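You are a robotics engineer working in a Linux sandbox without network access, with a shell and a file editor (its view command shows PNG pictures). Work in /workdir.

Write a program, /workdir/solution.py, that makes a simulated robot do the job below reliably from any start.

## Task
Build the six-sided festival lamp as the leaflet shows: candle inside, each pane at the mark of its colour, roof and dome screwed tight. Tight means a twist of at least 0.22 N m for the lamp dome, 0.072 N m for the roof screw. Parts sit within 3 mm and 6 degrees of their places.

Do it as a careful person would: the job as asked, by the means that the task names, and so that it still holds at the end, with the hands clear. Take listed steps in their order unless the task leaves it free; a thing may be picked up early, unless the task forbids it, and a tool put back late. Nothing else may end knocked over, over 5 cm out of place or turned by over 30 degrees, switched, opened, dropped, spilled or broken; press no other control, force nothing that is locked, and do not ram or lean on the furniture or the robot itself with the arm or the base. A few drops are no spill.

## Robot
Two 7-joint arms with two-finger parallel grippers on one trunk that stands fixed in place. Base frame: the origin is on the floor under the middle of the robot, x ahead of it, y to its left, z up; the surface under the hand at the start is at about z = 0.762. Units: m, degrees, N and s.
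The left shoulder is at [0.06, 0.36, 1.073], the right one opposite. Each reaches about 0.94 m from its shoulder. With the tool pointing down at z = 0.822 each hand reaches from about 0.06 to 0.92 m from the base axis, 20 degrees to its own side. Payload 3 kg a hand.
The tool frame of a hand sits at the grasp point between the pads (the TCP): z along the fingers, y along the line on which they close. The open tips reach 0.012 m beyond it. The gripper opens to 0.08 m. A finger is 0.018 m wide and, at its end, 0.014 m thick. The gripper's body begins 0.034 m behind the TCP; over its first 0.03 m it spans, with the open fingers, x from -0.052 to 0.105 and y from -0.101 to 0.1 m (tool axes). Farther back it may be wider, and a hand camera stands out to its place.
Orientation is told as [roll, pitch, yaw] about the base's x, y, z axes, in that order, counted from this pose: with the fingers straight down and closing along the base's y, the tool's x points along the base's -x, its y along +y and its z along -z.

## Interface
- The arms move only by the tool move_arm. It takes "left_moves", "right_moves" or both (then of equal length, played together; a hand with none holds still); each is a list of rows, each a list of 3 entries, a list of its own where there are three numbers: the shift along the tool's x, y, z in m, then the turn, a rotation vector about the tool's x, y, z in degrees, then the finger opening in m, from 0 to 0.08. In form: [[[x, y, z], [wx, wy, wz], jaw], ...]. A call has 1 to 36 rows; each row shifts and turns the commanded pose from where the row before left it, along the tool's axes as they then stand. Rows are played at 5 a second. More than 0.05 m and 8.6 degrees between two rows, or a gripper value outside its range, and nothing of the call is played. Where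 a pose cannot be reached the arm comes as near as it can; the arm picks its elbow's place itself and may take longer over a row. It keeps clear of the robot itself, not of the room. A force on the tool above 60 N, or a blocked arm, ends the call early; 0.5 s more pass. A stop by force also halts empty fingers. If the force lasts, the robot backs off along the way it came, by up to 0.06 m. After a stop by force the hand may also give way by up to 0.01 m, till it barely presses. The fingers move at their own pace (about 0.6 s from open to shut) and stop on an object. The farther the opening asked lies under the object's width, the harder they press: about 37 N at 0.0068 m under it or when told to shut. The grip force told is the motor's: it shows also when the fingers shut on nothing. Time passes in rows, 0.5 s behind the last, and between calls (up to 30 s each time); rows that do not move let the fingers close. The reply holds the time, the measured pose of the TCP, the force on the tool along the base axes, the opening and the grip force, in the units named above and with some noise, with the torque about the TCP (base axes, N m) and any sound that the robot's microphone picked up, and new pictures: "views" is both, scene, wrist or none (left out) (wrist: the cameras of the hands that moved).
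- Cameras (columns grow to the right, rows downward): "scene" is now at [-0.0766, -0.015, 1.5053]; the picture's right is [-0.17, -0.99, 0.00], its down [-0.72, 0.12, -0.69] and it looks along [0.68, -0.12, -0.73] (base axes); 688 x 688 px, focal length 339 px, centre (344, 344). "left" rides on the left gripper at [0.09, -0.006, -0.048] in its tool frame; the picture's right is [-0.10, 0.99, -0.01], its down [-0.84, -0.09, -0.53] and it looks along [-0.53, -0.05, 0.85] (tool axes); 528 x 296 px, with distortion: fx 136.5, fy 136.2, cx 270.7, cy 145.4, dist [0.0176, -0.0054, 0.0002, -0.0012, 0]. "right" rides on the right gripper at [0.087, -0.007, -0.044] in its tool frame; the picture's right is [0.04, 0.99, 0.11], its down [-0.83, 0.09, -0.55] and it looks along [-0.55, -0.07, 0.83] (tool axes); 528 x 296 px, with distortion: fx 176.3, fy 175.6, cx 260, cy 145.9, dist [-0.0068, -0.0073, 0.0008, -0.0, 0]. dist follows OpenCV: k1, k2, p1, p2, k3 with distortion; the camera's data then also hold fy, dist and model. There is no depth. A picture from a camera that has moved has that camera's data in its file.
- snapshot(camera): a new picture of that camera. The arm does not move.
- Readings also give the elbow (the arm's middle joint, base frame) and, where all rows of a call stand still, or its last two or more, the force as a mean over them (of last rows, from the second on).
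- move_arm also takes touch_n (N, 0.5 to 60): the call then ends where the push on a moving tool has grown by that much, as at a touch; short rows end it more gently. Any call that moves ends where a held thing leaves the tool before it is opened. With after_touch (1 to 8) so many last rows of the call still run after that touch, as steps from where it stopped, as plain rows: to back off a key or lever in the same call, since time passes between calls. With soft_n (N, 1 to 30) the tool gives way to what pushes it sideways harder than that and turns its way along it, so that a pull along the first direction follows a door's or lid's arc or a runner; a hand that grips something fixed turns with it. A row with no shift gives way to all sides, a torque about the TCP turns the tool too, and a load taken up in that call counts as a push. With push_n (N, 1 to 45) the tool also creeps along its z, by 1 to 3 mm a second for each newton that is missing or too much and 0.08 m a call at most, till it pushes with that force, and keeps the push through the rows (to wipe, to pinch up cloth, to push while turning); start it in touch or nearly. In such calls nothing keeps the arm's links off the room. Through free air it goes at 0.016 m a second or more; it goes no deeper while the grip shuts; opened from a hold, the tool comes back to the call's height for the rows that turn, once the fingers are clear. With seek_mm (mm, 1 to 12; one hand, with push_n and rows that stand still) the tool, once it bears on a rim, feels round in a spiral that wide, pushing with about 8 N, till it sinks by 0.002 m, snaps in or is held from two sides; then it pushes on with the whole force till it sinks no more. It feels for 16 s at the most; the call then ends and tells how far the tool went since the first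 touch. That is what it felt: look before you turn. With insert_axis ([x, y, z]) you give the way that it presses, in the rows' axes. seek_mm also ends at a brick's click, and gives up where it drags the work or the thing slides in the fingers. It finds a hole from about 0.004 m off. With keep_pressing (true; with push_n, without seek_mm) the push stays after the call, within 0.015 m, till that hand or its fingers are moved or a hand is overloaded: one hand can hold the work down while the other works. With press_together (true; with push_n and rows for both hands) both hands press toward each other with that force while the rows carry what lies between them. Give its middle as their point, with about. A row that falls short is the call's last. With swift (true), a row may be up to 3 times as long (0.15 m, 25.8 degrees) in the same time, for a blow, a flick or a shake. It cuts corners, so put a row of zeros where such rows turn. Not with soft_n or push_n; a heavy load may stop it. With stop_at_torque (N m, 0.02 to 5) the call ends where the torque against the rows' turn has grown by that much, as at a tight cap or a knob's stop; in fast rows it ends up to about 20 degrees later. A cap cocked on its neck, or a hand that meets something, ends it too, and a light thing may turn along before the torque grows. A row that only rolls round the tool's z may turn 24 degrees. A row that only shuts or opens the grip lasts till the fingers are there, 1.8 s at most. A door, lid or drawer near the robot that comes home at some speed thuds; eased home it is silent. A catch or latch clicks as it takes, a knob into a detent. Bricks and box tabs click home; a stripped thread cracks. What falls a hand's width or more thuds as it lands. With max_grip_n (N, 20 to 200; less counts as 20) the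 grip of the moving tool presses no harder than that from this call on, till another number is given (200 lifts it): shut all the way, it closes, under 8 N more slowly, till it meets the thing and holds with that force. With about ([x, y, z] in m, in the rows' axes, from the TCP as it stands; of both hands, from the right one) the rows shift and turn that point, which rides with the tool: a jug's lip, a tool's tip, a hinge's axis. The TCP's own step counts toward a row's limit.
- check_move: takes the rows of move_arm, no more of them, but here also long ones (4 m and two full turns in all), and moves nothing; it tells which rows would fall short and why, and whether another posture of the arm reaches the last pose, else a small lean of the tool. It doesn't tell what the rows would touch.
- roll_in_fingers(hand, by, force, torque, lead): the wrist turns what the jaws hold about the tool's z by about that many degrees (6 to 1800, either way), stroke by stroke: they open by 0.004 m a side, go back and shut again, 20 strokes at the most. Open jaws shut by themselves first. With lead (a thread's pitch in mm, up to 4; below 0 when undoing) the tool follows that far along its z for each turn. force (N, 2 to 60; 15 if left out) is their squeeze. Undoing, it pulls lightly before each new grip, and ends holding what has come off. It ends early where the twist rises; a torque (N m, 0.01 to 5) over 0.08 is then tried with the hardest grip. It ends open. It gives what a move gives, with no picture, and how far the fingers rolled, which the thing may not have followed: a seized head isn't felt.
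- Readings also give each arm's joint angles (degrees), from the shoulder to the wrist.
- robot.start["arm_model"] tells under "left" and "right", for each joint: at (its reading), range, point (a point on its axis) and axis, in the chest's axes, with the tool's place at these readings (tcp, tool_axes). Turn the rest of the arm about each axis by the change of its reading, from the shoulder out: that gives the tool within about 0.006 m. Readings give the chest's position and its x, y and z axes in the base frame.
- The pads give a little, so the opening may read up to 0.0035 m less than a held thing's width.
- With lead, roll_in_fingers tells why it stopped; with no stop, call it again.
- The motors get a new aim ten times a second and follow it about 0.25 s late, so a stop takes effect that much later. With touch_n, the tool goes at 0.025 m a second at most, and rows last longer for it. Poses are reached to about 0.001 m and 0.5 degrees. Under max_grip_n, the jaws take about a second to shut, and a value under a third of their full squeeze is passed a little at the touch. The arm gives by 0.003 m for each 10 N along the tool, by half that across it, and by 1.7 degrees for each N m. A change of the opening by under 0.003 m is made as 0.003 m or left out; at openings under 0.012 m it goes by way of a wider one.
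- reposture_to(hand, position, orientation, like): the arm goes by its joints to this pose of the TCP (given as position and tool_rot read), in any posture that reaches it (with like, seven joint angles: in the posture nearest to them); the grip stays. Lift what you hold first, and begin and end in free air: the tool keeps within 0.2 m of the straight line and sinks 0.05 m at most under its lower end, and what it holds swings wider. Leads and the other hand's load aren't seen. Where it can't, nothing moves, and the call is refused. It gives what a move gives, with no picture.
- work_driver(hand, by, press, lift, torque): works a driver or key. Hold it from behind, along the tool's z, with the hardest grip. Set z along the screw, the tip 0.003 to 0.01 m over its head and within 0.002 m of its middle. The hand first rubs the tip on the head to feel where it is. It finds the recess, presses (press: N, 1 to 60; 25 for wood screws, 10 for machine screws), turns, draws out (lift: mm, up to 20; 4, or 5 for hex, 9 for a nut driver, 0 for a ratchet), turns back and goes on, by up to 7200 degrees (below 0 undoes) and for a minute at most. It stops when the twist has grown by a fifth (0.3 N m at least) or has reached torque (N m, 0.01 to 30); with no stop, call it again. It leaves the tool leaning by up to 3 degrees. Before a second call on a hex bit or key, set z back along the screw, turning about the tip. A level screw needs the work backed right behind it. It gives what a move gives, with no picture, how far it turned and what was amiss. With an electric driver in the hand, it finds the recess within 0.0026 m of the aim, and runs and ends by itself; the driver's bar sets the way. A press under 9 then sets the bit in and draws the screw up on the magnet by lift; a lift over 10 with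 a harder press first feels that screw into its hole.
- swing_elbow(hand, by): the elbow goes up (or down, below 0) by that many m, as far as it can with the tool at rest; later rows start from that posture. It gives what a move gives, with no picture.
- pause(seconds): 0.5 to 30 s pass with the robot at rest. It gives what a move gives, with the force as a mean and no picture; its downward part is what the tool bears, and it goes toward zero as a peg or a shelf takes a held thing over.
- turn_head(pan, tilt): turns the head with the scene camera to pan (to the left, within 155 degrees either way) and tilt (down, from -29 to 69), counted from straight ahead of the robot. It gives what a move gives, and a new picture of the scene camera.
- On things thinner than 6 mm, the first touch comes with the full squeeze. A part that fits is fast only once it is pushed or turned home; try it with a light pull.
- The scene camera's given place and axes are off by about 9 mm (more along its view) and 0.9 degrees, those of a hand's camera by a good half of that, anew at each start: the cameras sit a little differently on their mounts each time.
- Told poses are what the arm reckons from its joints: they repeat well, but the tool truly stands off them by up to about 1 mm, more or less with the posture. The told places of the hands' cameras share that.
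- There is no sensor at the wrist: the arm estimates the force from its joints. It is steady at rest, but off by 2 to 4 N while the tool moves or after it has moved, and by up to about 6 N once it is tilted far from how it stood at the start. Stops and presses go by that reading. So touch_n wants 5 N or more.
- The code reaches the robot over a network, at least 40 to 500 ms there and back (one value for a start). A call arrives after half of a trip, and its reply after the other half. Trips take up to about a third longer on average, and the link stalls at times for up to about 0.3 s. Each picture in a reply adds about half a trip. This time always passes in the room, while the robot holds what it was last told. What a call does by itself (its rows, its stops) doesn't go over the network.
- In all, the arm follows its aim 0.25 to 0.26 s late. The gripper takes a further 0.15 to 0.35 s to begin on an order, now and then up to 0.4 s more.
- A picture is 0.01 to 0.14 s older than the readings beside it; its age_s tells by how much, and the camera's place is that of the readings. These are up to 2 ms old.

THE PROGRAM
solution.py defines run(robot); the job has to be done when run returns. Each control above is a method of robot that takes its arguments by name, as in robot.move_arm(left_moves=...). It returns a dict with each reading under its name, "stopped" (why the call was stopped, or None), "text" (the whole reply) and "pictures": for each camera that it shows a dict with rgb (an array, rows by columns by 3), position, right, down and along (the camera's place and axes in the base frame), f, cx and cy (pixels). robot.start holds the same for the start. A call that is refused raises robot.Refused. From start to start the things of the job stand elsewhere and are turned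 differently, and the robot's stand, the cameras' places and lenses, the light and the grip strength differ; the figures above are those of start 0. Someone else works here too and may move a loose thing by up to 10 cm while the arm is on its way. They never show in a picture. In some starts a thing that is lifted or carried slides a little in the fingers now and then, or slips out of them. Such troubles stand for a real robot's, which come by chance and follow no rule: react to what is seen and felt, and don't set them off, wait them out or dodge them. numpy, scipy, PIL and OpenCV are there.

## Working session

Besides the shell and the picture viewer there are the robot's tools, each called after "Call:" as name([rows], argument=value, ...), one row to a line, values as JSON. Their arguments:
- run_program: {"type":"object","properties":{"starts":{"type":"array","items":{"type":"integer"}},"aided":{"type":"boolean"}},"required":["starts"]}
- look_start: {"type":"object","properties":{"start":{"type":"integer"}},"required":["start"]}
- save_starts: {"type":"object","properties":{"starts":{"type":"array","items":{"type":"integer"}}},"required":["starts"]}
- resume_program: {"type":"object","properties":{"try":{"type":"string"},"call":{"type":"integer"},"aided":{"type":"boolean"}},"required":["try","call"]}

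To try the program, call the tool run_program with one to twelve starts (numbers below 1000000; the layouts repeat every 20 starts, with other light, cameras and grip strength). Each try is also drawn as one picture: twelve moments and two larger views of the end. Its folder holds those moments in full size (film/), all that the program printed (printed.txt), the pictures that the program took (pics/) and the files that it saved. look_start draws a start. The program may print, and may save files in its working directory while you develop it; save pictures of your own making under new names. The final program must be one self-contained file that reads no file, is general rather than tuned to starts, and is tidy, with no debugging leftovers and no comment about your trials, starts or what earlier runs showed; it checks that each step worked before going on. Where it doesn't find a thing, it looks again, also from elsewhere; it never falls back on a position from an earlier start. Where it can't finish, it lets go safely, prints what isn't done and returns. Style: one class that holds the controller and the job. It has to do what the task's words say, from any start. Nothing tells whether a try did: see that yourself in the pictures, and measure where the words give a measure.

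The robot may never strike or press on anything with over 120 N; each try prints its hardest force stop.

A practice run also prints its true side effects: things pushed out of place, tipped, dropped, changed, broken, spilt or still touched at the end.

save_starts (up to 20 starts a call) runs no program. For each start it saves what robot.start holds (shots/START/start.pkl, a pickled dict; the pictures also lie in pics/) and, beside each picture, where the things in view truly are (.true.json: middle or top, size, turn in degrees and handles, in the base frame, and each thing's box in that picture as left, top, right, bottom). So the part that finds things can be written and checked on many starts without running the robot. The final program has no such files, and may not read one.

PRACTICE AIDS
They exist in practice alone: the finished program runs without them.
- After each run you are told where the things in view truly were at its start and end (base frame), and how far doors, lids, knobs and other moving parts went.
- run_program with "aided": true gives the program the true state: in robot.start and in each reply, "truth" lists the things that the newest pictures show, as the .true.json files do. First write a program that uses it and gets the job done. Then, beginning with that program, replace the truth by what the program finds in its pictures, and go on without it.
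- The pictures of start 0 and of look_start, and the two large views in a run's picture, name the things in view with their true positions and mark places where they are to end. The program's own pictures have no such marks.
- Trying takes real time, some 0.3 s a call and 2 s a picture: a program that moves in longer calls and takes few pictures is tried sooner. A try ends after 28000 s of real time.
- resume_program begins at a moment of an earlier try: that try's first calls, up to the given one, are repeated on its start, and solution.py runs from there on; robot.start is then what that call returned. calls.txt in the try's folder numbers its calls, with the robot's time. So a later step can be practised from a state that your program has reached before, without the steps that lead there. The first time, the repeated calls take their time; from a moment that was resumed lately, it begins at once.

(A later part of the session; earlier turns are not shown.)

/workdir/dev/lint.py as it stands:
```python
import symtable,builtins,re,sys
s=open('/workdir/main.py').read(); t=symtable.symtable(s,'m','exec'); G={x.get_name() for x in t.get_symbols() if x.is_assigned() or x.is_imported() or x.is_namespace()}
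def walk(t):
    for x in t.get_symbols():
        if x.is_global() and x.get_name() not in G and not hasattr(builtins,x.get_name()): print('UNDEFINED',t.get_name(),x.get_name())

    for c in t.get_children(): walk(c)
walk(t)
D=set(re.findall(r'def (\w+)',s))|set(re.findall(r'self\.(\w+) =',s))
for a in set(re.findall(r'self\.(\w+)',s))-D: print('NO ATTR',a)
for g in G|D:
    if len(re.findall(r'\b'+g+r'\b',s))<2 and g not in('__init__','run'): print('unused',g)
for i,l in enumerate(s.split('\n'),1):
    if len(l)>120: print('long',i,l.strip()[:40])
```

Call:
run_program(starts=[310,311,312,313,314,315,316,317,318,319])

```text
start 310: the program ran to its end; ended at 1035 s after 434 calls; force stops 0; side effects: none; picture: runs/078_start310/film.png
truly, at the start (base frame, m): yellow mosaic pane middle [0.615, 0.291, 0.786], turned 11.0 degrees; blue mosaic pane middle [0.7, 0.167, 0.786], turned 177.0 degrees; red mosaic pane middle [0.684, 0.29, 0.786], turned -12.0 degrees; yellow mosaic pane middle [0.622, 0.165, 0.786], turned 169.0 degrees; blue mosaic pane middle [0.52, 0.168, 0.786], turned -10.0 degrees; red mosaic pane middle [0.53, 0.287, 0.786], turned 14.0 degrees; battery candle middle [0.557, -0.171, 0.782], turned 11.0 degrees; lamp roof middle [0.551, -0.279, 0.752], turned 164.0 degrees; roof screw middle [0.483, -0.132, 0.749], turned 165.0 degrees; roof screw middle [0.483, -0.162, 0.749], turned 24.0 degrees; lamp dome middle [0.662, -0.207, 0.769], turned -108.0 degrees; electric cross screwdriver middle [0.691, -0.339, 0.893], turned -90.0 degrees; way bar (green end pushed in: it drives in; red: o middle [0.687, -0.339, 0.842], slid to 0.005 (shut -0.005, open 0.005); electric cross screwdriver shaft middle [0.692, -0.338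, 0.789], turned to -0.0 degrees (shut 0.0, open 360.0); lamp frame middle [0.629, -0.003, 0.795], turned -90.0 degrees; lamp board middle [0.609, -0.003, 0.738], turned -90.0 degrees
truly, at the end (base frame, m): yellow mosaic pane middle [0.689, -0.005, 0.802], turned 89.0 degrees; blue mosaic pane middle [0.602, -0.052, 0.802], turned 149.0 degrees; red mosaic pane middle [0.659, -0.054, 0.802], turned -151.0 degrees; yellow mosaic pane middle [0.574, -0.002, 0.802], turned 89.0 degrees; blue mosaic pane middle [0.661, 0.045, 0.802], turned -31.0 degrees; red mosaic pane middle [0.604, 0.047, 0.802], turned 29.0 degrees; battery candle middle [0.632, -0.003, 0.798], turned 14.0 degrees; lamp roof middle [0.63, -0.003, 0.868], turned -91.0 degrees; lamp dome middle [0.63, -0.003, 0.895], turned 14.0 degrees; electric cross screwdriver middle [0.69, -0.335, 0.893], turned -91.0 degrees
truly, parts that move: way bar (green end pushed in: it drives in; red: o slides from -5 (shut) to 5 (open) mm: 5 at the start, 5 to 5 on the way, 5 at the end; electric cross screwdriver shaft turns from 0 (shut) to 360 (open) degrees: -0 at the start, -3655.7 to -0 on the way, -3655.7 at the end
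Trouble with pane 5: the red pane slipped out of the fingers
The lamp is built.

start 311: the program ran to its end; ended at 2361 s after 913 calls; force stops 0; side effects: none; picture: runs/078_start311/film.png
truly, at the start (base frame, m): blue mosaic pane middle [0.746, 0.042, 0.865], turned -98.0 degrees; red mosaic pane middle [0.557, 0.079, 0.865], turned -8.0 degrees; yellow mosaic pane middle [0.62, 0.075, 0.865], turned 124.0 degrees; blue mosaic pane middle [0.638, 0.192, 0.865], turned 159.0 degrees; red mosaic pane middle [0.744, 0.183, 0.865], turned -14.0 degrees; yellow mosaic pane middle [0.541, 0.199, 0.865], turned -6.0 degrees; battery candle middle [0.575, -0.275, 0.861], turned -114.0 degrees; lamp roof middle [0.512, -0.365, 0.831], turned -111.0 degrees; roof screw middle [0.471, -0.216, 0.819], turned -121.0 degrees; lamp dome middle [0.701, -0.267, 0.848], turned -55.0 degrees; electric cross screwdriver middle [0.678, -0.441, 0.972], turned -96.0 degrees; way bar (green end pushed in: it drives in; red: o middle [0.672, -0.44, 0.921], slid to 0.005 (shut -0.005, open 0.005); electric cross screwdriver shaft middle [0.677, -0.441, 0.868], turned to 0.0 degrees (shut 0.0, open 360.0); lamp frame middle [0.648, -0.101, 0.874], turned -96.0 degrees; tool block middle [0.677, -0.441, 0.848], turned -96.0 degrees; lamp board middle [0.628, -0.099, 0.817], turned -96.0 degrees
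truly, at the end (base frame, m): blue mosaic pane middle [0.704, -0.107, 0.881], turned 84.0 degrees; red mosaic pane middle [0.614, -0.148, 0.881], turned 144.0 degrees; yellow mosaic pane middle [0.67, -0.154, 0.881], turned -156.0 degrees; blue mosaic pane middle [0.591, -0.095, 0.881], turned 84.0 degrees; red mosaic pane middle [0.681, -0.054, 0.881], turned -36.0 degrees; yellow mosaic pane middle [0.624, -0.049, 0.881], turned 24.0 degrees; battery candle middle [0.647, -0.101, 0.877], turned -144.0 degrees; lamp roof middle [0.648, -0.101, 0.947], turned -96.0 degrees; roof screw middle [0.655, -0.036, 0.94], turned -150.0 degrees; lamp dome middle [0.701, -0.267, 0.848], turned -55.0 degrees; electric cross screwdriver middle [0.678, -0.44, 0.972], turned -96.0 degrees; way bar (green end pushed in: it drives in; red: o middle [0.673, -0.44, 0.921], slid to 0.005 (shut -0.005, open 0.005); electric cross screwdriver shaft middle [0.677, -0.441, 0.868], turned to 0.0 degrees (shut 0.0, open 360.0); tool block middle [0.677, -0.441, 0.848], turned -96.0 degrees
truly, parts that move: way bar (green end pushed in: it drives in; red: o slides from -5 (shut) to 5 (open) mm: 5 at the start, 5 to 5 on the way, 5 at the end; electric cross screwdriver shaft turns from 0 (shut) to 360 (open) degrees: 0 at the start, 0 to 0 on the way, 0 at the end
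Trouble with pane 4: the red pane catches 13 mm down its grooves
Trouble with pane 4: the red pane catches 12 mm down its grooves
Trouble with pane 4: the red pane catches 103 mm down its grooves
Trouble with pane 4: the red pane catches 11 mm down its grooves
Trouble with pane 4: the red pane catches 9 mm down its grooves
Trouble with pane 4: the red pane catches 9 mm down its grooves
Trouble with pane 4: the red pane catches 12 mm down its grooves
Trouble with starting screw 1: the screw is nowhere to be seen
Trouble with starting screw 1: the screw is nowhere to be seen
Trouble with starting screw 2: there is no room for the right hand at the screw
Trouble with starting screw 2: the screw is nowhere to be seen
Trouble with starting screw 2: the screw is nowhere to be seen
Trouble with starting screw 2: the screw is nowhere to be seen
Trouble with starting screw 2: the screw is nowhere to be seen
Trouble with starting screw 2: there is no room for the right hand at the screw
Trouble with starting screw 2: there is no room for the right hand at the screw
Trouble with starting screw 2: the screw is nowhere to be seen
Trouble with starting screw 2: the screw is nowhere to be seen
Trouble with starting screw 2: the screw is nowhere to be seen
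Not done: starting screw 2, tightening screw 1, tightening screw 2, putting the screwdriver back, the dome, tightening the dome, checking the dome

start 312: the program ran to its end; ended at 1054 s after 440 calls; force stops 0; side effects: none; picture: runs/078_start312/film.png
truly, at the start (base frame, m): red mosaic pane middle [0.519, 0.252, 0.843], turned -96.0 degrees; blue mosaic pane middle [0.626, 0.245, 0.843], turned -94.0 degrees; yellow mosaic pane middle [0.437, 0.139, 0.843], turned -179.0 degrees; red mosaic pane middle [0.596, 0.123, 0.843], turned -178.0 degrees; blue mosaic pane middle [0.527, 0.132, 0.843], turned -94.0 degrees; yellow mosaic pane middle [0.459, 0.251, 0.843], turned 159.0 degrees; battery candle middle [0.41, -0.219, 0.839], turned -40.0 degrees; lamp roof middle [0.397, -0.339, 0.81], turned -168.0 degrees; lamp dome middle [0.611, -0.237, 0.826], turned -77.0 degrees; electric cross screwdriver middle [0.577, -0.336, 0.95], turned -94.0 degrees; way bar (green end pushed in: it drives in; red: o middle [0.57, -0.336, 0.9], slid to 0.005 (shut -0.005, open 0.005); electric cross screwdriver shaft middle [0.574, -0.338, 0.846], turned to 0.1 degrees (shut 0.0, open 360.0); tool block middle [0.574, -0.338, 0.826], turned -94.0 degrees; festival lamp leaflet middle [0.825, -0.133, 0.922], turned -91.0 degrees; lamp frame middle [0.534, -0.031, 0.852], turned -94.0 degrees; lamp board middle [0.514, -0.037, 0.795], turned -94.0 degrees
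truly, at the end (base frame, m): red mosaic pane middle [0.481, -0.025, 0.859], turned -96.0 degrees; blue mosaic pane middle [0.505, -0.077, 0.859], turned -36.0 degrees; yellow mosaic pane middle [0.561, -0.083, 0.859], turned -156.0 degrees; red mosaic pane middle [0.594, -0.036, 0.859], turned -96.0 degrees; blue mosaic pane middle [0.571, 0.016, 0.859], turned -36.0 degrees; yellow mosaic pane middle [0.515, 0.021, 0.859], turned -156.0 degrees; battery candle middle [0.539, -0.031, 0.855], turned -41.0 degrees; lamp roof middle [0.538, -0.031, 0.926], turned 84.0 degrees; roof screw middle [0.544, 0.035, 0.915], turned -66.0 degrees; lamp dome middle [0.538, -0.031, 0.952], turned 69.0 degrees; electric cross screwdriver middle [0.577, -0.335, 0.95], turned -95.0 degrees; way bar (green end pushed in: it drives in; red: o middle [0.57, -0.336, 0.9], slid to 0.005 (shut -0.005, open 0.005)
truly, parts that move: way bar (green end pushed in: it drives in; red: o slides from -5 (shut) to 5 (open) mm: 5 at the start, 5 to 5 on the way, 5 at the end; electric cross screwdriver shaft turns from 0 (shut) to 360 (open) degrees: 0.1 at the start, -3745.2 to 0.1 on the way, -3745.2 at the end
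The lamp is built.

start 313: the program ran to its end; ended at 1000 s after 418 calls; force stops 0; side effects: none; picture: runs/078_start313/film.png
truly, at the start (base frame, m): yellow mosaic pane middle [0.474, 0.273, 0.866], turned 24.0 degrees; blue mosaic pane middle [0.384, 0.136, 0.866], turned 32.0 degrees; red mosaic pane middle [0.382, 0.262, 0.866], turned -161.0 degrees; yellow mosaic pane middle [0.473, 0.145, 0.866], turned -12.0 degrees; blue mosaic pane middle [0.563, 0.154, 0.866], turned -146.0 degrees; red mosaic pane middle [0.569, 0.266, 0.866], turned 169.0 degrees; battery candle middle [0.434, -0.182, 0.862], turned -148.0 degrees; lamp roof middle [0.394, -0.328, 0.832], turned 148.0 degrees; roof screw middle [0.378, -0.166, 0.829], turned -84.0 degrees; roof screw middle [0.381, -0.196, 0.829], turned -84.0 degrees; lamp dome middle [0.628, -0.224, 0.849], turned -99.0 degrees; electric cross screwdriver middle [0.606, -0.35, 0.973], turned -84.0 degrees; way bar (green end pushed in: it drives in; red: o middle [0.602, -0.35, 0.922], slid to 0.005 (shut -0.005, open 0.005); electric cross screwdriver shaft middle [0.607, -0.35, 0.869], turned to 0.0 degrees (shut 0.0, open 360.0); tool block middle [0.607, -0.349, 0.849], turned -84.0 degrees; lamp frame middle [0.51, -0.022, 0.875], turned -84.0 degrees
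truly, at the end (base frame, m): yellow mosaic pane middle [0.454, -0.028, 0.882], turned -85.0 degrees; blue mosaic pane middle [0.535, 0.031, 0.882], turned 155.0 degrees; red mosaic pane middle [0.479, 0.025, 0.882], turned 35.0 degrees; yellow mosaic pane middle [0.568, -0.017, 0.882], turned -85.0 degrees; blue mosaic pane middle [0.488, -0.073, 0.882], turned -25.0 degrees; red mosaic pane middle [0.544, -0.069, 0.882], turned 35.0 degrees; battery candle middle [0.512, -0.022, 0.878], turned -147.0 degrees; lamp roof middle [0.512, -0.022, 0.948], turned 95.0 degrees; roof screw middle [0.517, -0.087, 0.937], turned -88.0 degrees; lamp dome middle [0.512, -0.022, 0.975], turned -41.0 degrees; electric cross screwdriver middle [0.607, -0.347, 0.973], turned -86.0 degrees; way bar (green end pushed in: it drives in; red: o middle [0.602, -0.348, 0.922], slid to 0.005 (shut -0.005, open 0.005); tool block middle [0.608, -0.349, 0.849], turned -84.0 degrees
truly, parts that move: way bar (green end pushed in: it drives in; red: o slides from -5 (shut) to 5 (open) mm: 5 at the start, 5 to 5 on the way, 5 at the end; electric cross screwdriver shaft turns from 0 (shut) to 360 (open) degrees: 0 at the start, -3610.6 to 0 on the way, -3610.6 at the end
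The lamp is built.

start 314: the program ran to its end; ended at 1032 s after 429 calls; force stops 0; side effects: none; picture: runs/078_start314/film.png
truly, at the start (base frame, m): red mosaic pane middle [0.57, 0.097, 0.842], turned 170.0 degrees; blue mosaic pane middle [0.574, 0.216, 0.842], turned 17.0 degrees; yellow mosaic pane middle [0.494, 0.098, 0.842], turned -1.0 degrees; red mosaic pane middle [0.39, 0.103, 0.842], turned 15.0 degrees; blue mosaic pane middle [0.484, 0.219, 0.842], turned 167.0 degrees; yellow mosaic pane middle [0.404, 0.225, 0.842], turned 168.0 degrees; battery candle middle [0.402, -0.202, 0.838], turned 104.0 degrees; lamp roof middle [0.375, -0.369, 0.808], turned 145.0 degrees; roof screw middle [0.345, -0.196, 0.805], turned 113.0 degrees; roof screw middle [0.344, -0.226, 0.805], turned 66.0 degrees; lamp dome middle [0.532, -0.292, 0.825], turned 41.0 degrees; electric cross screwdriver middle [0.547, -0.409, 0.949], turned -92.0 degrees; way bar (green end pushed in: it drives in; red: o middle [0.542, -0.408, 0.898], slid to 0.005 (shut -0.005, open 0.005); electric cross screwdriver shaft middle [0.548, -0.408, 0.845], turned to 0.0 degrees (shut 0.0, open 360.0); tool block middle [0.548, -0.408, 0.825], turned -92.0 degrees; lamp frame middle [0.494, -0.071, 0.851], turned -92.0 degrees
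truly, at the end (base frame, m): red mosaic pane middle [0.437, -0.069, 0.858], turned 88.0 degrees; blue mosaic pane middle [0.463, -0.119, 0.858], turned 148.0 degrees; yellow mosaic pane middle [0.52, -0.122, 0.858], turned -152.0 degrees; red mosaic pane middle [0.551, -0.072, 0.858], turned 88.0 degrees; blue mosaic pane middle [0.524, -0.022, 0.858], turned -32.0 degrees; yellow mosaic pane middle [0.468, -0.019, 0.858], turned -152.0 degrees; battery candle middle [0.494, -0.071, 0.854], turned 103.0 degrees; lamp roof middle [0.494, -0.07, 0.924], turned 88.0 degrees; roof screw middle [0.492, -0.136, 0.913], turned 102.0 degrees; roof screw middle [0.497, -0.004, 0.913], turned 123.0 degrees; lamp dome middle [0.494, -0.07, 0.951], turned 134.0 degrees; electric cross screwdriver middle [0.546, -0.405, 0.949], turned -93.0 degrees; way bar (green end pushed in: it drives in; red: o middle [0.542, -0.406, 0.898], slid to 0.005 (shut -0.005, open 0.005); electric cross screwdriver shaft middle [0.548, -0.408, 0.845], turned to -3614.4 degrees (shut 0.0, open 360.0); tool block middle [0.548, -0.408, 0.825], turned -92.0 degrees
truly, parts that move: way bar (green end pushed in: it drives in; red: o slides from -5 (shut) to 5 (open) mm: 5 at the start, 5 to 5 on the way, 5 at the end; electric cross screwdriver shaft turns from 0 (shut) to 360 (open) degrees: 0 at the start, -3614.4 to 0 on the way, -3614.4 at the end
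The lamp is built.

start 315: the program ran to its end; ended at 1239 s after 473 calls; force stops 0; side effects: none; picture: runs/078_start315/film.png
truly, at the start (base frame, m): blue mosaic pane middle [0.518, 0.327, 0.777], turned -163.0 degrees; red mosaic pane middle [0.421, 0.196, 0.777], turned -86.0 degrees; yellow mosaic pane middle [0.35, 0.189, 0.777], turned -147.0 degrees; blue mosaic pane middle [0.354, 0.308, 0.777], turned 173.0 degrees; red mosaic pane middle [0.501, 0.212, 0.777], turned 151.0 degrees; yellow mosaic pane middle [0.428, 0.318, 0.777], turned 167.0 degrees; battery candle middle [0.422, -0.117, 0.773], turned 170.0 degrees; lamp roof middle [0.376, -0.301, 0.743], turned 64.0 degrees; roof screw middle [0.33, -0.096, 0.74], turned 63.0 degrees; roof screw middle [0.348, -0.142, 0.74], turned -84.0 degrees; lamp dome middle [0.576, -0.162, 0.76], turned 55.0 degrees; electric cross screwdriver middle [0.573, -0.296, 0.884], turned -84.0 degrees; way bar (green end pushed in: it drives in; red: o middle [0.569, -0.297, 0.833], slid to 0.005 (shut -0.005, open 0.005); electric cross screwdriver shaft middle [0.574, -0.296, 0.78], turned to 0.0 degrees (shut 0.0, open 360.0); tool block middle [0.575, -0.296, 0.76], turned -84.0 degrees; lamp frame middle [0.477, 0.031, 0.786], turned -84.0 degrees
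truly, at the end (base frame, m): blue mosaic pane middle [0.536, 0.038, 0.793], turned -85.0 degrees; red mosaic pane middle [0.503, 0.085, 0.793], turned -25.0 degrees; yellow mosaic pane middle [0.446, 0.079, 0.793], turned -145.0 degrees; blue mosaic pane middle [0.422, 0.027, 0.793], turned 95.0 degrees; red mosaic pane middle [0.454, -0.019, 0.793], turned 155.0 degrees; yellow mosaic pane middle [0.511, -0.015, 0.793], turned -145.0 degrees; battery candle middle [0.479, 0.033, 0.789], turned 139.0 degrees; lamp roof middle [0.479, 0.032, 0.859], turned 95.0 degrees; roof screw middle [0.473, 0.098, 0.848], turned -102.0 degrees; lamp dome middle [0.479, 0.032, 0.886], turned 171.0 degrees
truly, parts that move: way bar (green end pushed in: it drives in; red: o slides from -5 (shut) to 5 (open) mm: 5 at the start, 5 to 5 on the way, 5 at the end; electric cross screwdriver shaft turns from 0 (shut) to 360 (open) degrees: 0 at the start, -3742.5 to 0 on the way, -3742.5 at the end
Trouble with starting screw 2: the screw isn't where it was seen
The lamp is built.

start 316: the program ran to its end; ended at 1030 s after 429 calls; force stops 0; side effects: none; picture: runs/078_start316/film.png
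truly, at the start (base frame, m): yellow mosaic pane middle [0.549, 0.206, 0.846], turned 18.0 degrees; blue mosaic pane middle [0.622, 0.205, 0.846], turned -178.0 degrees; red mosaic pane middle [0.532, 0.319, 0.846], turned -167.0 degrees; yellow mosaic pane middle [0.442, 0.315, 0.846], turned 148.0 degrees; blue mosaic pane middle [0.636, 0.325, 0.846], turned 14.0 degrees; red mosaic pane middle [0.447, 0.195, 0.846], turned -162.0 degrees; battery candle middle [0.493, -0.146, 0.842], turned 56.0 degrees; lamp roof middle [0.483, -0.281, 0.813], turned -122.0 degrees; lamp dome middle [0.598, -0.138, 0.829], turned 2.0 degrees; electric cross screwdriver middle [0.641, -0.303, 0.953], turned -88.0 degrees; way bar (green end pushed in: it drives in; red: o middle [0.637, -0.303, 0.903], slid to 0.005 (shut -0.005, open 0.005); electric cross screwdriver shaft middle [0.642, -0.303, 0.849], turned to -0.0 degrees (shut 0.0, open 360.0); tool block middle [0.642, -0.302, 0.829], turned -88.0 degrees; lamp frame middle [0.564, 0.03, 0.855], turned -88.0 degrees; lamp board middle [0.544, 0.029, 0.798], turned -88.0 degrees; festival lamp leaflet middle [0.845, -0.018, 0.925], turned -90.0 degrees
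truly, at the end (base frame, m): yellow mosaic pane middle [0.622, 0.032, 0.862], turned 92.0 degrees; blue mosaic pane middle [0.593, 0.081, 0.862], turned -28.0 degrees; red mosaic pane middle [0.596, -0.018, 0.862], turned 32.0 degrees; yellow mosaic pane middle [0.509, 0.029, 0.862], turned 92.0 degrees; blue mosaic pane middle [0.539, -0.019, 0.862], turned 152.0 degrees; red mosaic pane middle [0.535, 0.079, 0.862], turned -148.0 degrees; battery candle middle [0.566, 0.031, 0.858], turned 56.0 degrees; lamp roof middle [0.566, 0.031, 0.929], turned -88.0 degrees; roof screw middle [0.563, 0.097, 0.918], turned -45.0 degrees; roof screw middle [0.567, -0.035, 0.918], turned 68.0 degrees; lamp dome middle [0.566, 0.031, 0.955], turned -11.0 degrees; electric cross screwdriver middle [0.641, -0.3, 0.953], turned -88.0 degrees
truly, parts that move: way bar (green end pushed in: it drives in; red: o slides from -5 (shut) to 5 (open) mm: 5 at the start, 5 to 5 on the way, 5 at the end; electric cross screwdriver shaft turns from 0 (shut) to 360 (open) degrees: -0 at the start, -3665.6 to -0 on the way, -3665.6 at the end
The lamp is built.

start 317: the program ran to its end; ended at 1077 s after 453 calls; force stops 0; side effects: none; picture: runs/078_start317/film.png
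truly, at the start (base frame, m): yellow mosaic pane middle [0.494, 0.114, 0.797], turned -90.0 degrees; red mosaic pane middle [0.563, 0.225, 0.797], turned 105.0 degrees; blue mosaic pane middle [0.505, 0.235, 0.797], turned -171.0 degrees; yellow mosaic pane middle [0.658, 0.23, 0.797], turned -168.0 degrees; red mosaic pane middle [0.677, 0.107, 0.8], turned -90.0 degrees; blue mosaic pane middle [0.584, 0.114, 0.797], turned -90.0 degrees; battery candle middle [0.547, -0.223, 0.793], turned -54.0 degrees; lamp roof middle [0.49, -0.361, 0.763], turned -62.0 degrees; roof screw middle [0.438, -0.185, 0.751], turned 124.0 degrees; roof screw middle [0.434, -0.211, 0.751], turned 119.0 degrees; lamp dome middle [0.699, -0.254, 0.78], turned -68.0 degrees; electric cross screwdriver middle [0.617, -0.376, 0.904], turned -125.0 degrees; way bar (green end pushed in: it drives in; red: o middle [0.614, -0.374, 0.853], slid to 0.005 (shut -0.005, open 0.005); electric cross screwdriver shaft middle [0.619, -0.377, 0.8], turned to -0.0 degrees (shut 0.0, open 360.0); tool block middle [0.62, -0.376, 0.78], turned -99.0 degrees; lamp frame middle [0.597, -0.054, 0.806], turned -94.0 degrees
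truly, at the end (base frame, m): yellow mosaic pane middle [0.655, -0.057, 0.813], turned -95.0 degrees; red mosaic pane middle [0.565, -0.099, 0.813], turned 145.0 degrees; blue mosaic pane middle [0.574, -0.001, 0.813], turned 25.0 degrees; yellow mosaic pane middle [0.54, -0.048, 0.813], turned 85.0 degrees; red mosaic pane middle [0.63, -0.006, 0.813], turned -35.0 degrees; blue mosaic pane middle [0.622, -0.105, 0.813], turned -155.0 degrees; battery candle middle [0.598, -0.052, 0.809], turned -84.0 degrees; lamp roof middle [0.598, -0.052, 0.879], turned -95.0 degrees; lamp dome middle [0.598, -0.052, 0.906], turned 10.0 degrees; electric cross screwdriver middle [0.618, -0.374, 0.904], turned -124.0 degrees
truly, parts that move: way bar (green end pushed in: it drives in; red: o slides from -5 (shut) to 5 (open) mm: 5 at the start, 5 to 5 on the way, 5 at the end; electric cross screwdriver shaft turns from 0 (shut) to 360 (open) degrees: -0 at the start, -3704.2 to -0 on the way, -3704.2 at the end
The lamp is built.

start 318: the program ran to its end; ended at 1108 s after 428 calls; force stops 0; side effects: none; picture: runs/078_start318/film.png
truly, at the start (base frame, m): yellow mosaic pane middle [0.656, 0.266, 0.817], turned 34.0 degrees; red mosaic pane middle [0.462, 0.123, 0.817], turned 108.0 degrees; blue mosaic pane middle [0.55, 0.258, 0.817], turned 88.0 degrees; yellow mosaic pane middle [0.638, 0.152, 0.817], turned 100.0 degrees; red mosaic pane middle [0.566, 0.145, 0.817], turned -172.0 degrees; blue mosaic pane middle [0.491, 0.264, 0.817], turned -98.0 degrees; battery candle middle [0.497, -0.191, 0.813], turned 19.0 degrees; lamp roof middle [0.476, -0.303, 0.783], turned 87.0 degrees; roof screw middle [0.423, -0.142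, 0.771], turned 57.0 degrees; lamp dome middle [0.66, -0.197, 0.8], turned 46.0 degrees; electric cross screwdriver middle [0.653, -0.324, 0.924], turned -90.0 degrees; way bar (green end pushed in: it drives in; red: o middle [0.647, -0.325, 0.873], slid to 0.005 (shut -0.005, open 0.005); tool block middle [0.651, -0.326, 0.8], turned -90.0 degrees; lamp frame middle [0.587, -0.015, 0.826], turned -89.0 degrees; lamp board middle [0.567, -0.024, 0.769], turned -90.0 degrees; festival lamp leaflet middle [0.879, -0.079, 0.891], turned -94.0 degrees
truly, at the end (base frame, m): yellow mosaic pane middle [0.53, -0.016, 0.833], turned -90.0 degrees; red mosaic pane middle [0.559, -0.065, 0.833], turned 150.0 degrees; blue mosaic pane middle [0.558, 0.034, 0.833], turned -149.0 degrees; yellow mosaic pane middle [0.644, -0.015, 0.833], turned 91.0 degrees; red mosaic pane middle [0.615, 0.034, 0.833], turned -29.0 degrees; blue mosaic pane middle [0.617, -0.065, 0.833], turned 30.0 degrees; battery candle middle [0.588, -0.016, 0.829], turned 18.0 degrees; lamp roof middle [0.587, -0.015, 0.899], turned 91.0 degrees; roof screw middle [0.588, -0.081, 0.888], turned 117.0 degrees; roof screw middle [0.587, 0.051, 0.888], turned -80.0 degrees; lamp dome middle [0.587, -0.015, 0.926], turned 168.0 degrees; electric cross screwdriver middle [0.647, -0.324, 0.924], turned -90.0 degrees
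truly, parts that move: way bar (green end pushed in: it drives in; red: o slides from -5 (shut) to 5 (open) mm: 5 at the start, 5 to 5 on the way, 5 at the end; electric cross screwdriver shaft turns from 0 (shut) to 360 (open) degrees: 0.1 at the start, -3681.4 to 0.1 on the way, -3681.4 at the end
Trouble with pane 3: the red pane slipped out of the fingers
The lamp is built.

start 319: the program ran to its end; ended at 1072 s after 426 calls; force stops 0; side effects: none; picture: runs/078_start319/film.png
truly, at the start (base frame, m): red mosaic pane middle [0.466, 0.237, 0.81], turned -144.0 degrees; blue mosaic pane middle [0.659, 0.139, 0.81], turned 161.0 degrees; yellow mosaic pane middle [0.48, 0.118, 0.81], turned 177.0 degrees; red mosaic pane middle [0.627, 0.268, 0.81], turned 144.0 degrees; blue mosaic pane middle [0.545, 0.127, 0.81], turned -178.0 degrees; yellow mosaic pane middle [0.574, 0.238, 0.81], turned 92.0 degrees; battery candle middle [0.562, -0.228, 0.806], turned -133.0 degrees; lamp roof middle [0.548, -0.357, 0.776], turned -36.0 degrees; lamp dome middle [0.708, -0.254, 0.793], turned 35.0 degrees; electric cross screwdriver middle [0.712, -0.364, 0.917], turned -83.0 degrees; way bar (green end pushed in: it drives in; red: o middle [0.707, -0.364, 0.866], slid to 0.005 (shut -0.005, open 0.005); tool block middle [0.713, -0.363, 0.793], turned -83.0 degrees; lamp frame middle [0.609, -0.038, 0.819], turned -83.0 degrees; lamp board middle [0.589, -0.04, 0.762], turned -83.0 degrees
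truly, at the end (base frame, m): red mosaic pane middle [0.668, -0.031, 0.826], turned -84.0 degrees; blue mosaic pane middle [0.588, -0.089, 0.826], turned 156.0 degrees; yellow mosaic pane middle [0.578, 0.009, 0.826], turned 36.0 degrees; red mosaic pane middle [0.554, -0.043, 0.826], turned 96.0 degrees; blue mosaic pane middle [0.634, 0.016, 0.826], turned -24.0 degrees; yellow mosaic pane middle [0.644, -0.083, 0.826], turned 36.0 degrees; battery candle middle [0.61, -0.038, 0.822], turned -164.0 degrees; lamp roof middle [0.612, -0.036, 0.892], turned -84.0 degrees; lamp dome middle [0.612, -0.036, 0.919], turned 141.0 degrees; electric cross screwdriver middle [0.711, -0.361, 0.917], turned -84.0 degrees
truly, parts that move: way bar (green end pushed in: it drives in; red: o slides from -5 (shut) to 5 (open) mm: 5 at the start, 5 to 5 on the way, 5 at the end; electric cross screwdriver shaft turns from 0 (shut) to 360 (open) degrees: 0 at the start, -3609.6 to 0 on the way, -3609.6 at the end
The lamp is built.
```

```bash
cd /workdir && ls runs | tail -15 && wc -l solution.py && grep -n "DEV HOOK" solution.py; cat src/*.py | diff - solution.py | head; cat mk.sh; ls runs/078_start311; cat runs/078_start311/printed.txt
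```

```text
075_start306
075_start61
075_start93
076_start185
077_start157
078_start310
078_start311
078_start312
078_start313
078_start314
078_start315
078_start316
078_start317
078_start318
078_start319
1360 solution.py
#!/bin/bash
# mk.sh [final] | [resume-state-file|-] [stop-after|None] [drop steps e.g. 2,3,]
cd /workdir; cat src/*.py > main.py
if [ "$1" = final ]; then cp main.py solution.py; else cat main.py dev/hook.py > solution.py
[ -n "$1" ] && [ "$1" != - ] && echo "RESUME = '$1'" >> solution.py
[ -n "$2" ] && echo "STOP_AFTER = $2" >> solution.py; [ -n "$3" ] && echo "DROPS = ($3)" >> solution.py; fi
python dev/lint.py; python -c "import solution" && echo built
calls.txt
film
film.png
pics
printed.txt
solution.py
Trouble with pane 4: the red pane catches 13 mm down its grooves
Trouble with pane 4: the red pane catches 12 mm down its grooves
Trouble with pane 4: the red pane catches 103 mm down its grooves
Trouble with pane 4: the red pane catches 11 mm down its grooves
Trouble with pane 4: the red pane catches 9 mm down its grooves
Trouble with pane 4: the red pane catches 9 mm down its grooves
Trouble with pane 4: the red pane catches 12 mm down its grooves
Trouble with starting screw 1: the screw is nowhere to be seen
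Trouble with starting screw 1: the screw is nowhere to be seen
Trouble with starting screw 2: there is no room for the right hand at the screw
Trouble with starting screw 2: the screw is nowhere to be seen
Trouble with starting screw 2: the screw is nowhere to be seen
Trouble with starting screw 2: the screw is nowhere to be seen
Trouble with starting screw 2: the screw is nowhere to be seen
Trouble with starting screw 2: there is no room for the right hand at the screw
Trouble with starting screw 2: there is no room for the right hand at the screw
Trouble with starting screw 2: the screw is nowhere to be seen
Trouble with starting screw 2: the screw is nowhere to be seen
Trouble with starting screw 2: the screw is nowhere to be seen
Not done: starting screw 2, tightening screw 1, tightening screw 2, putting the screwdriver back, the dome, tightening the dome, checking the dome
```

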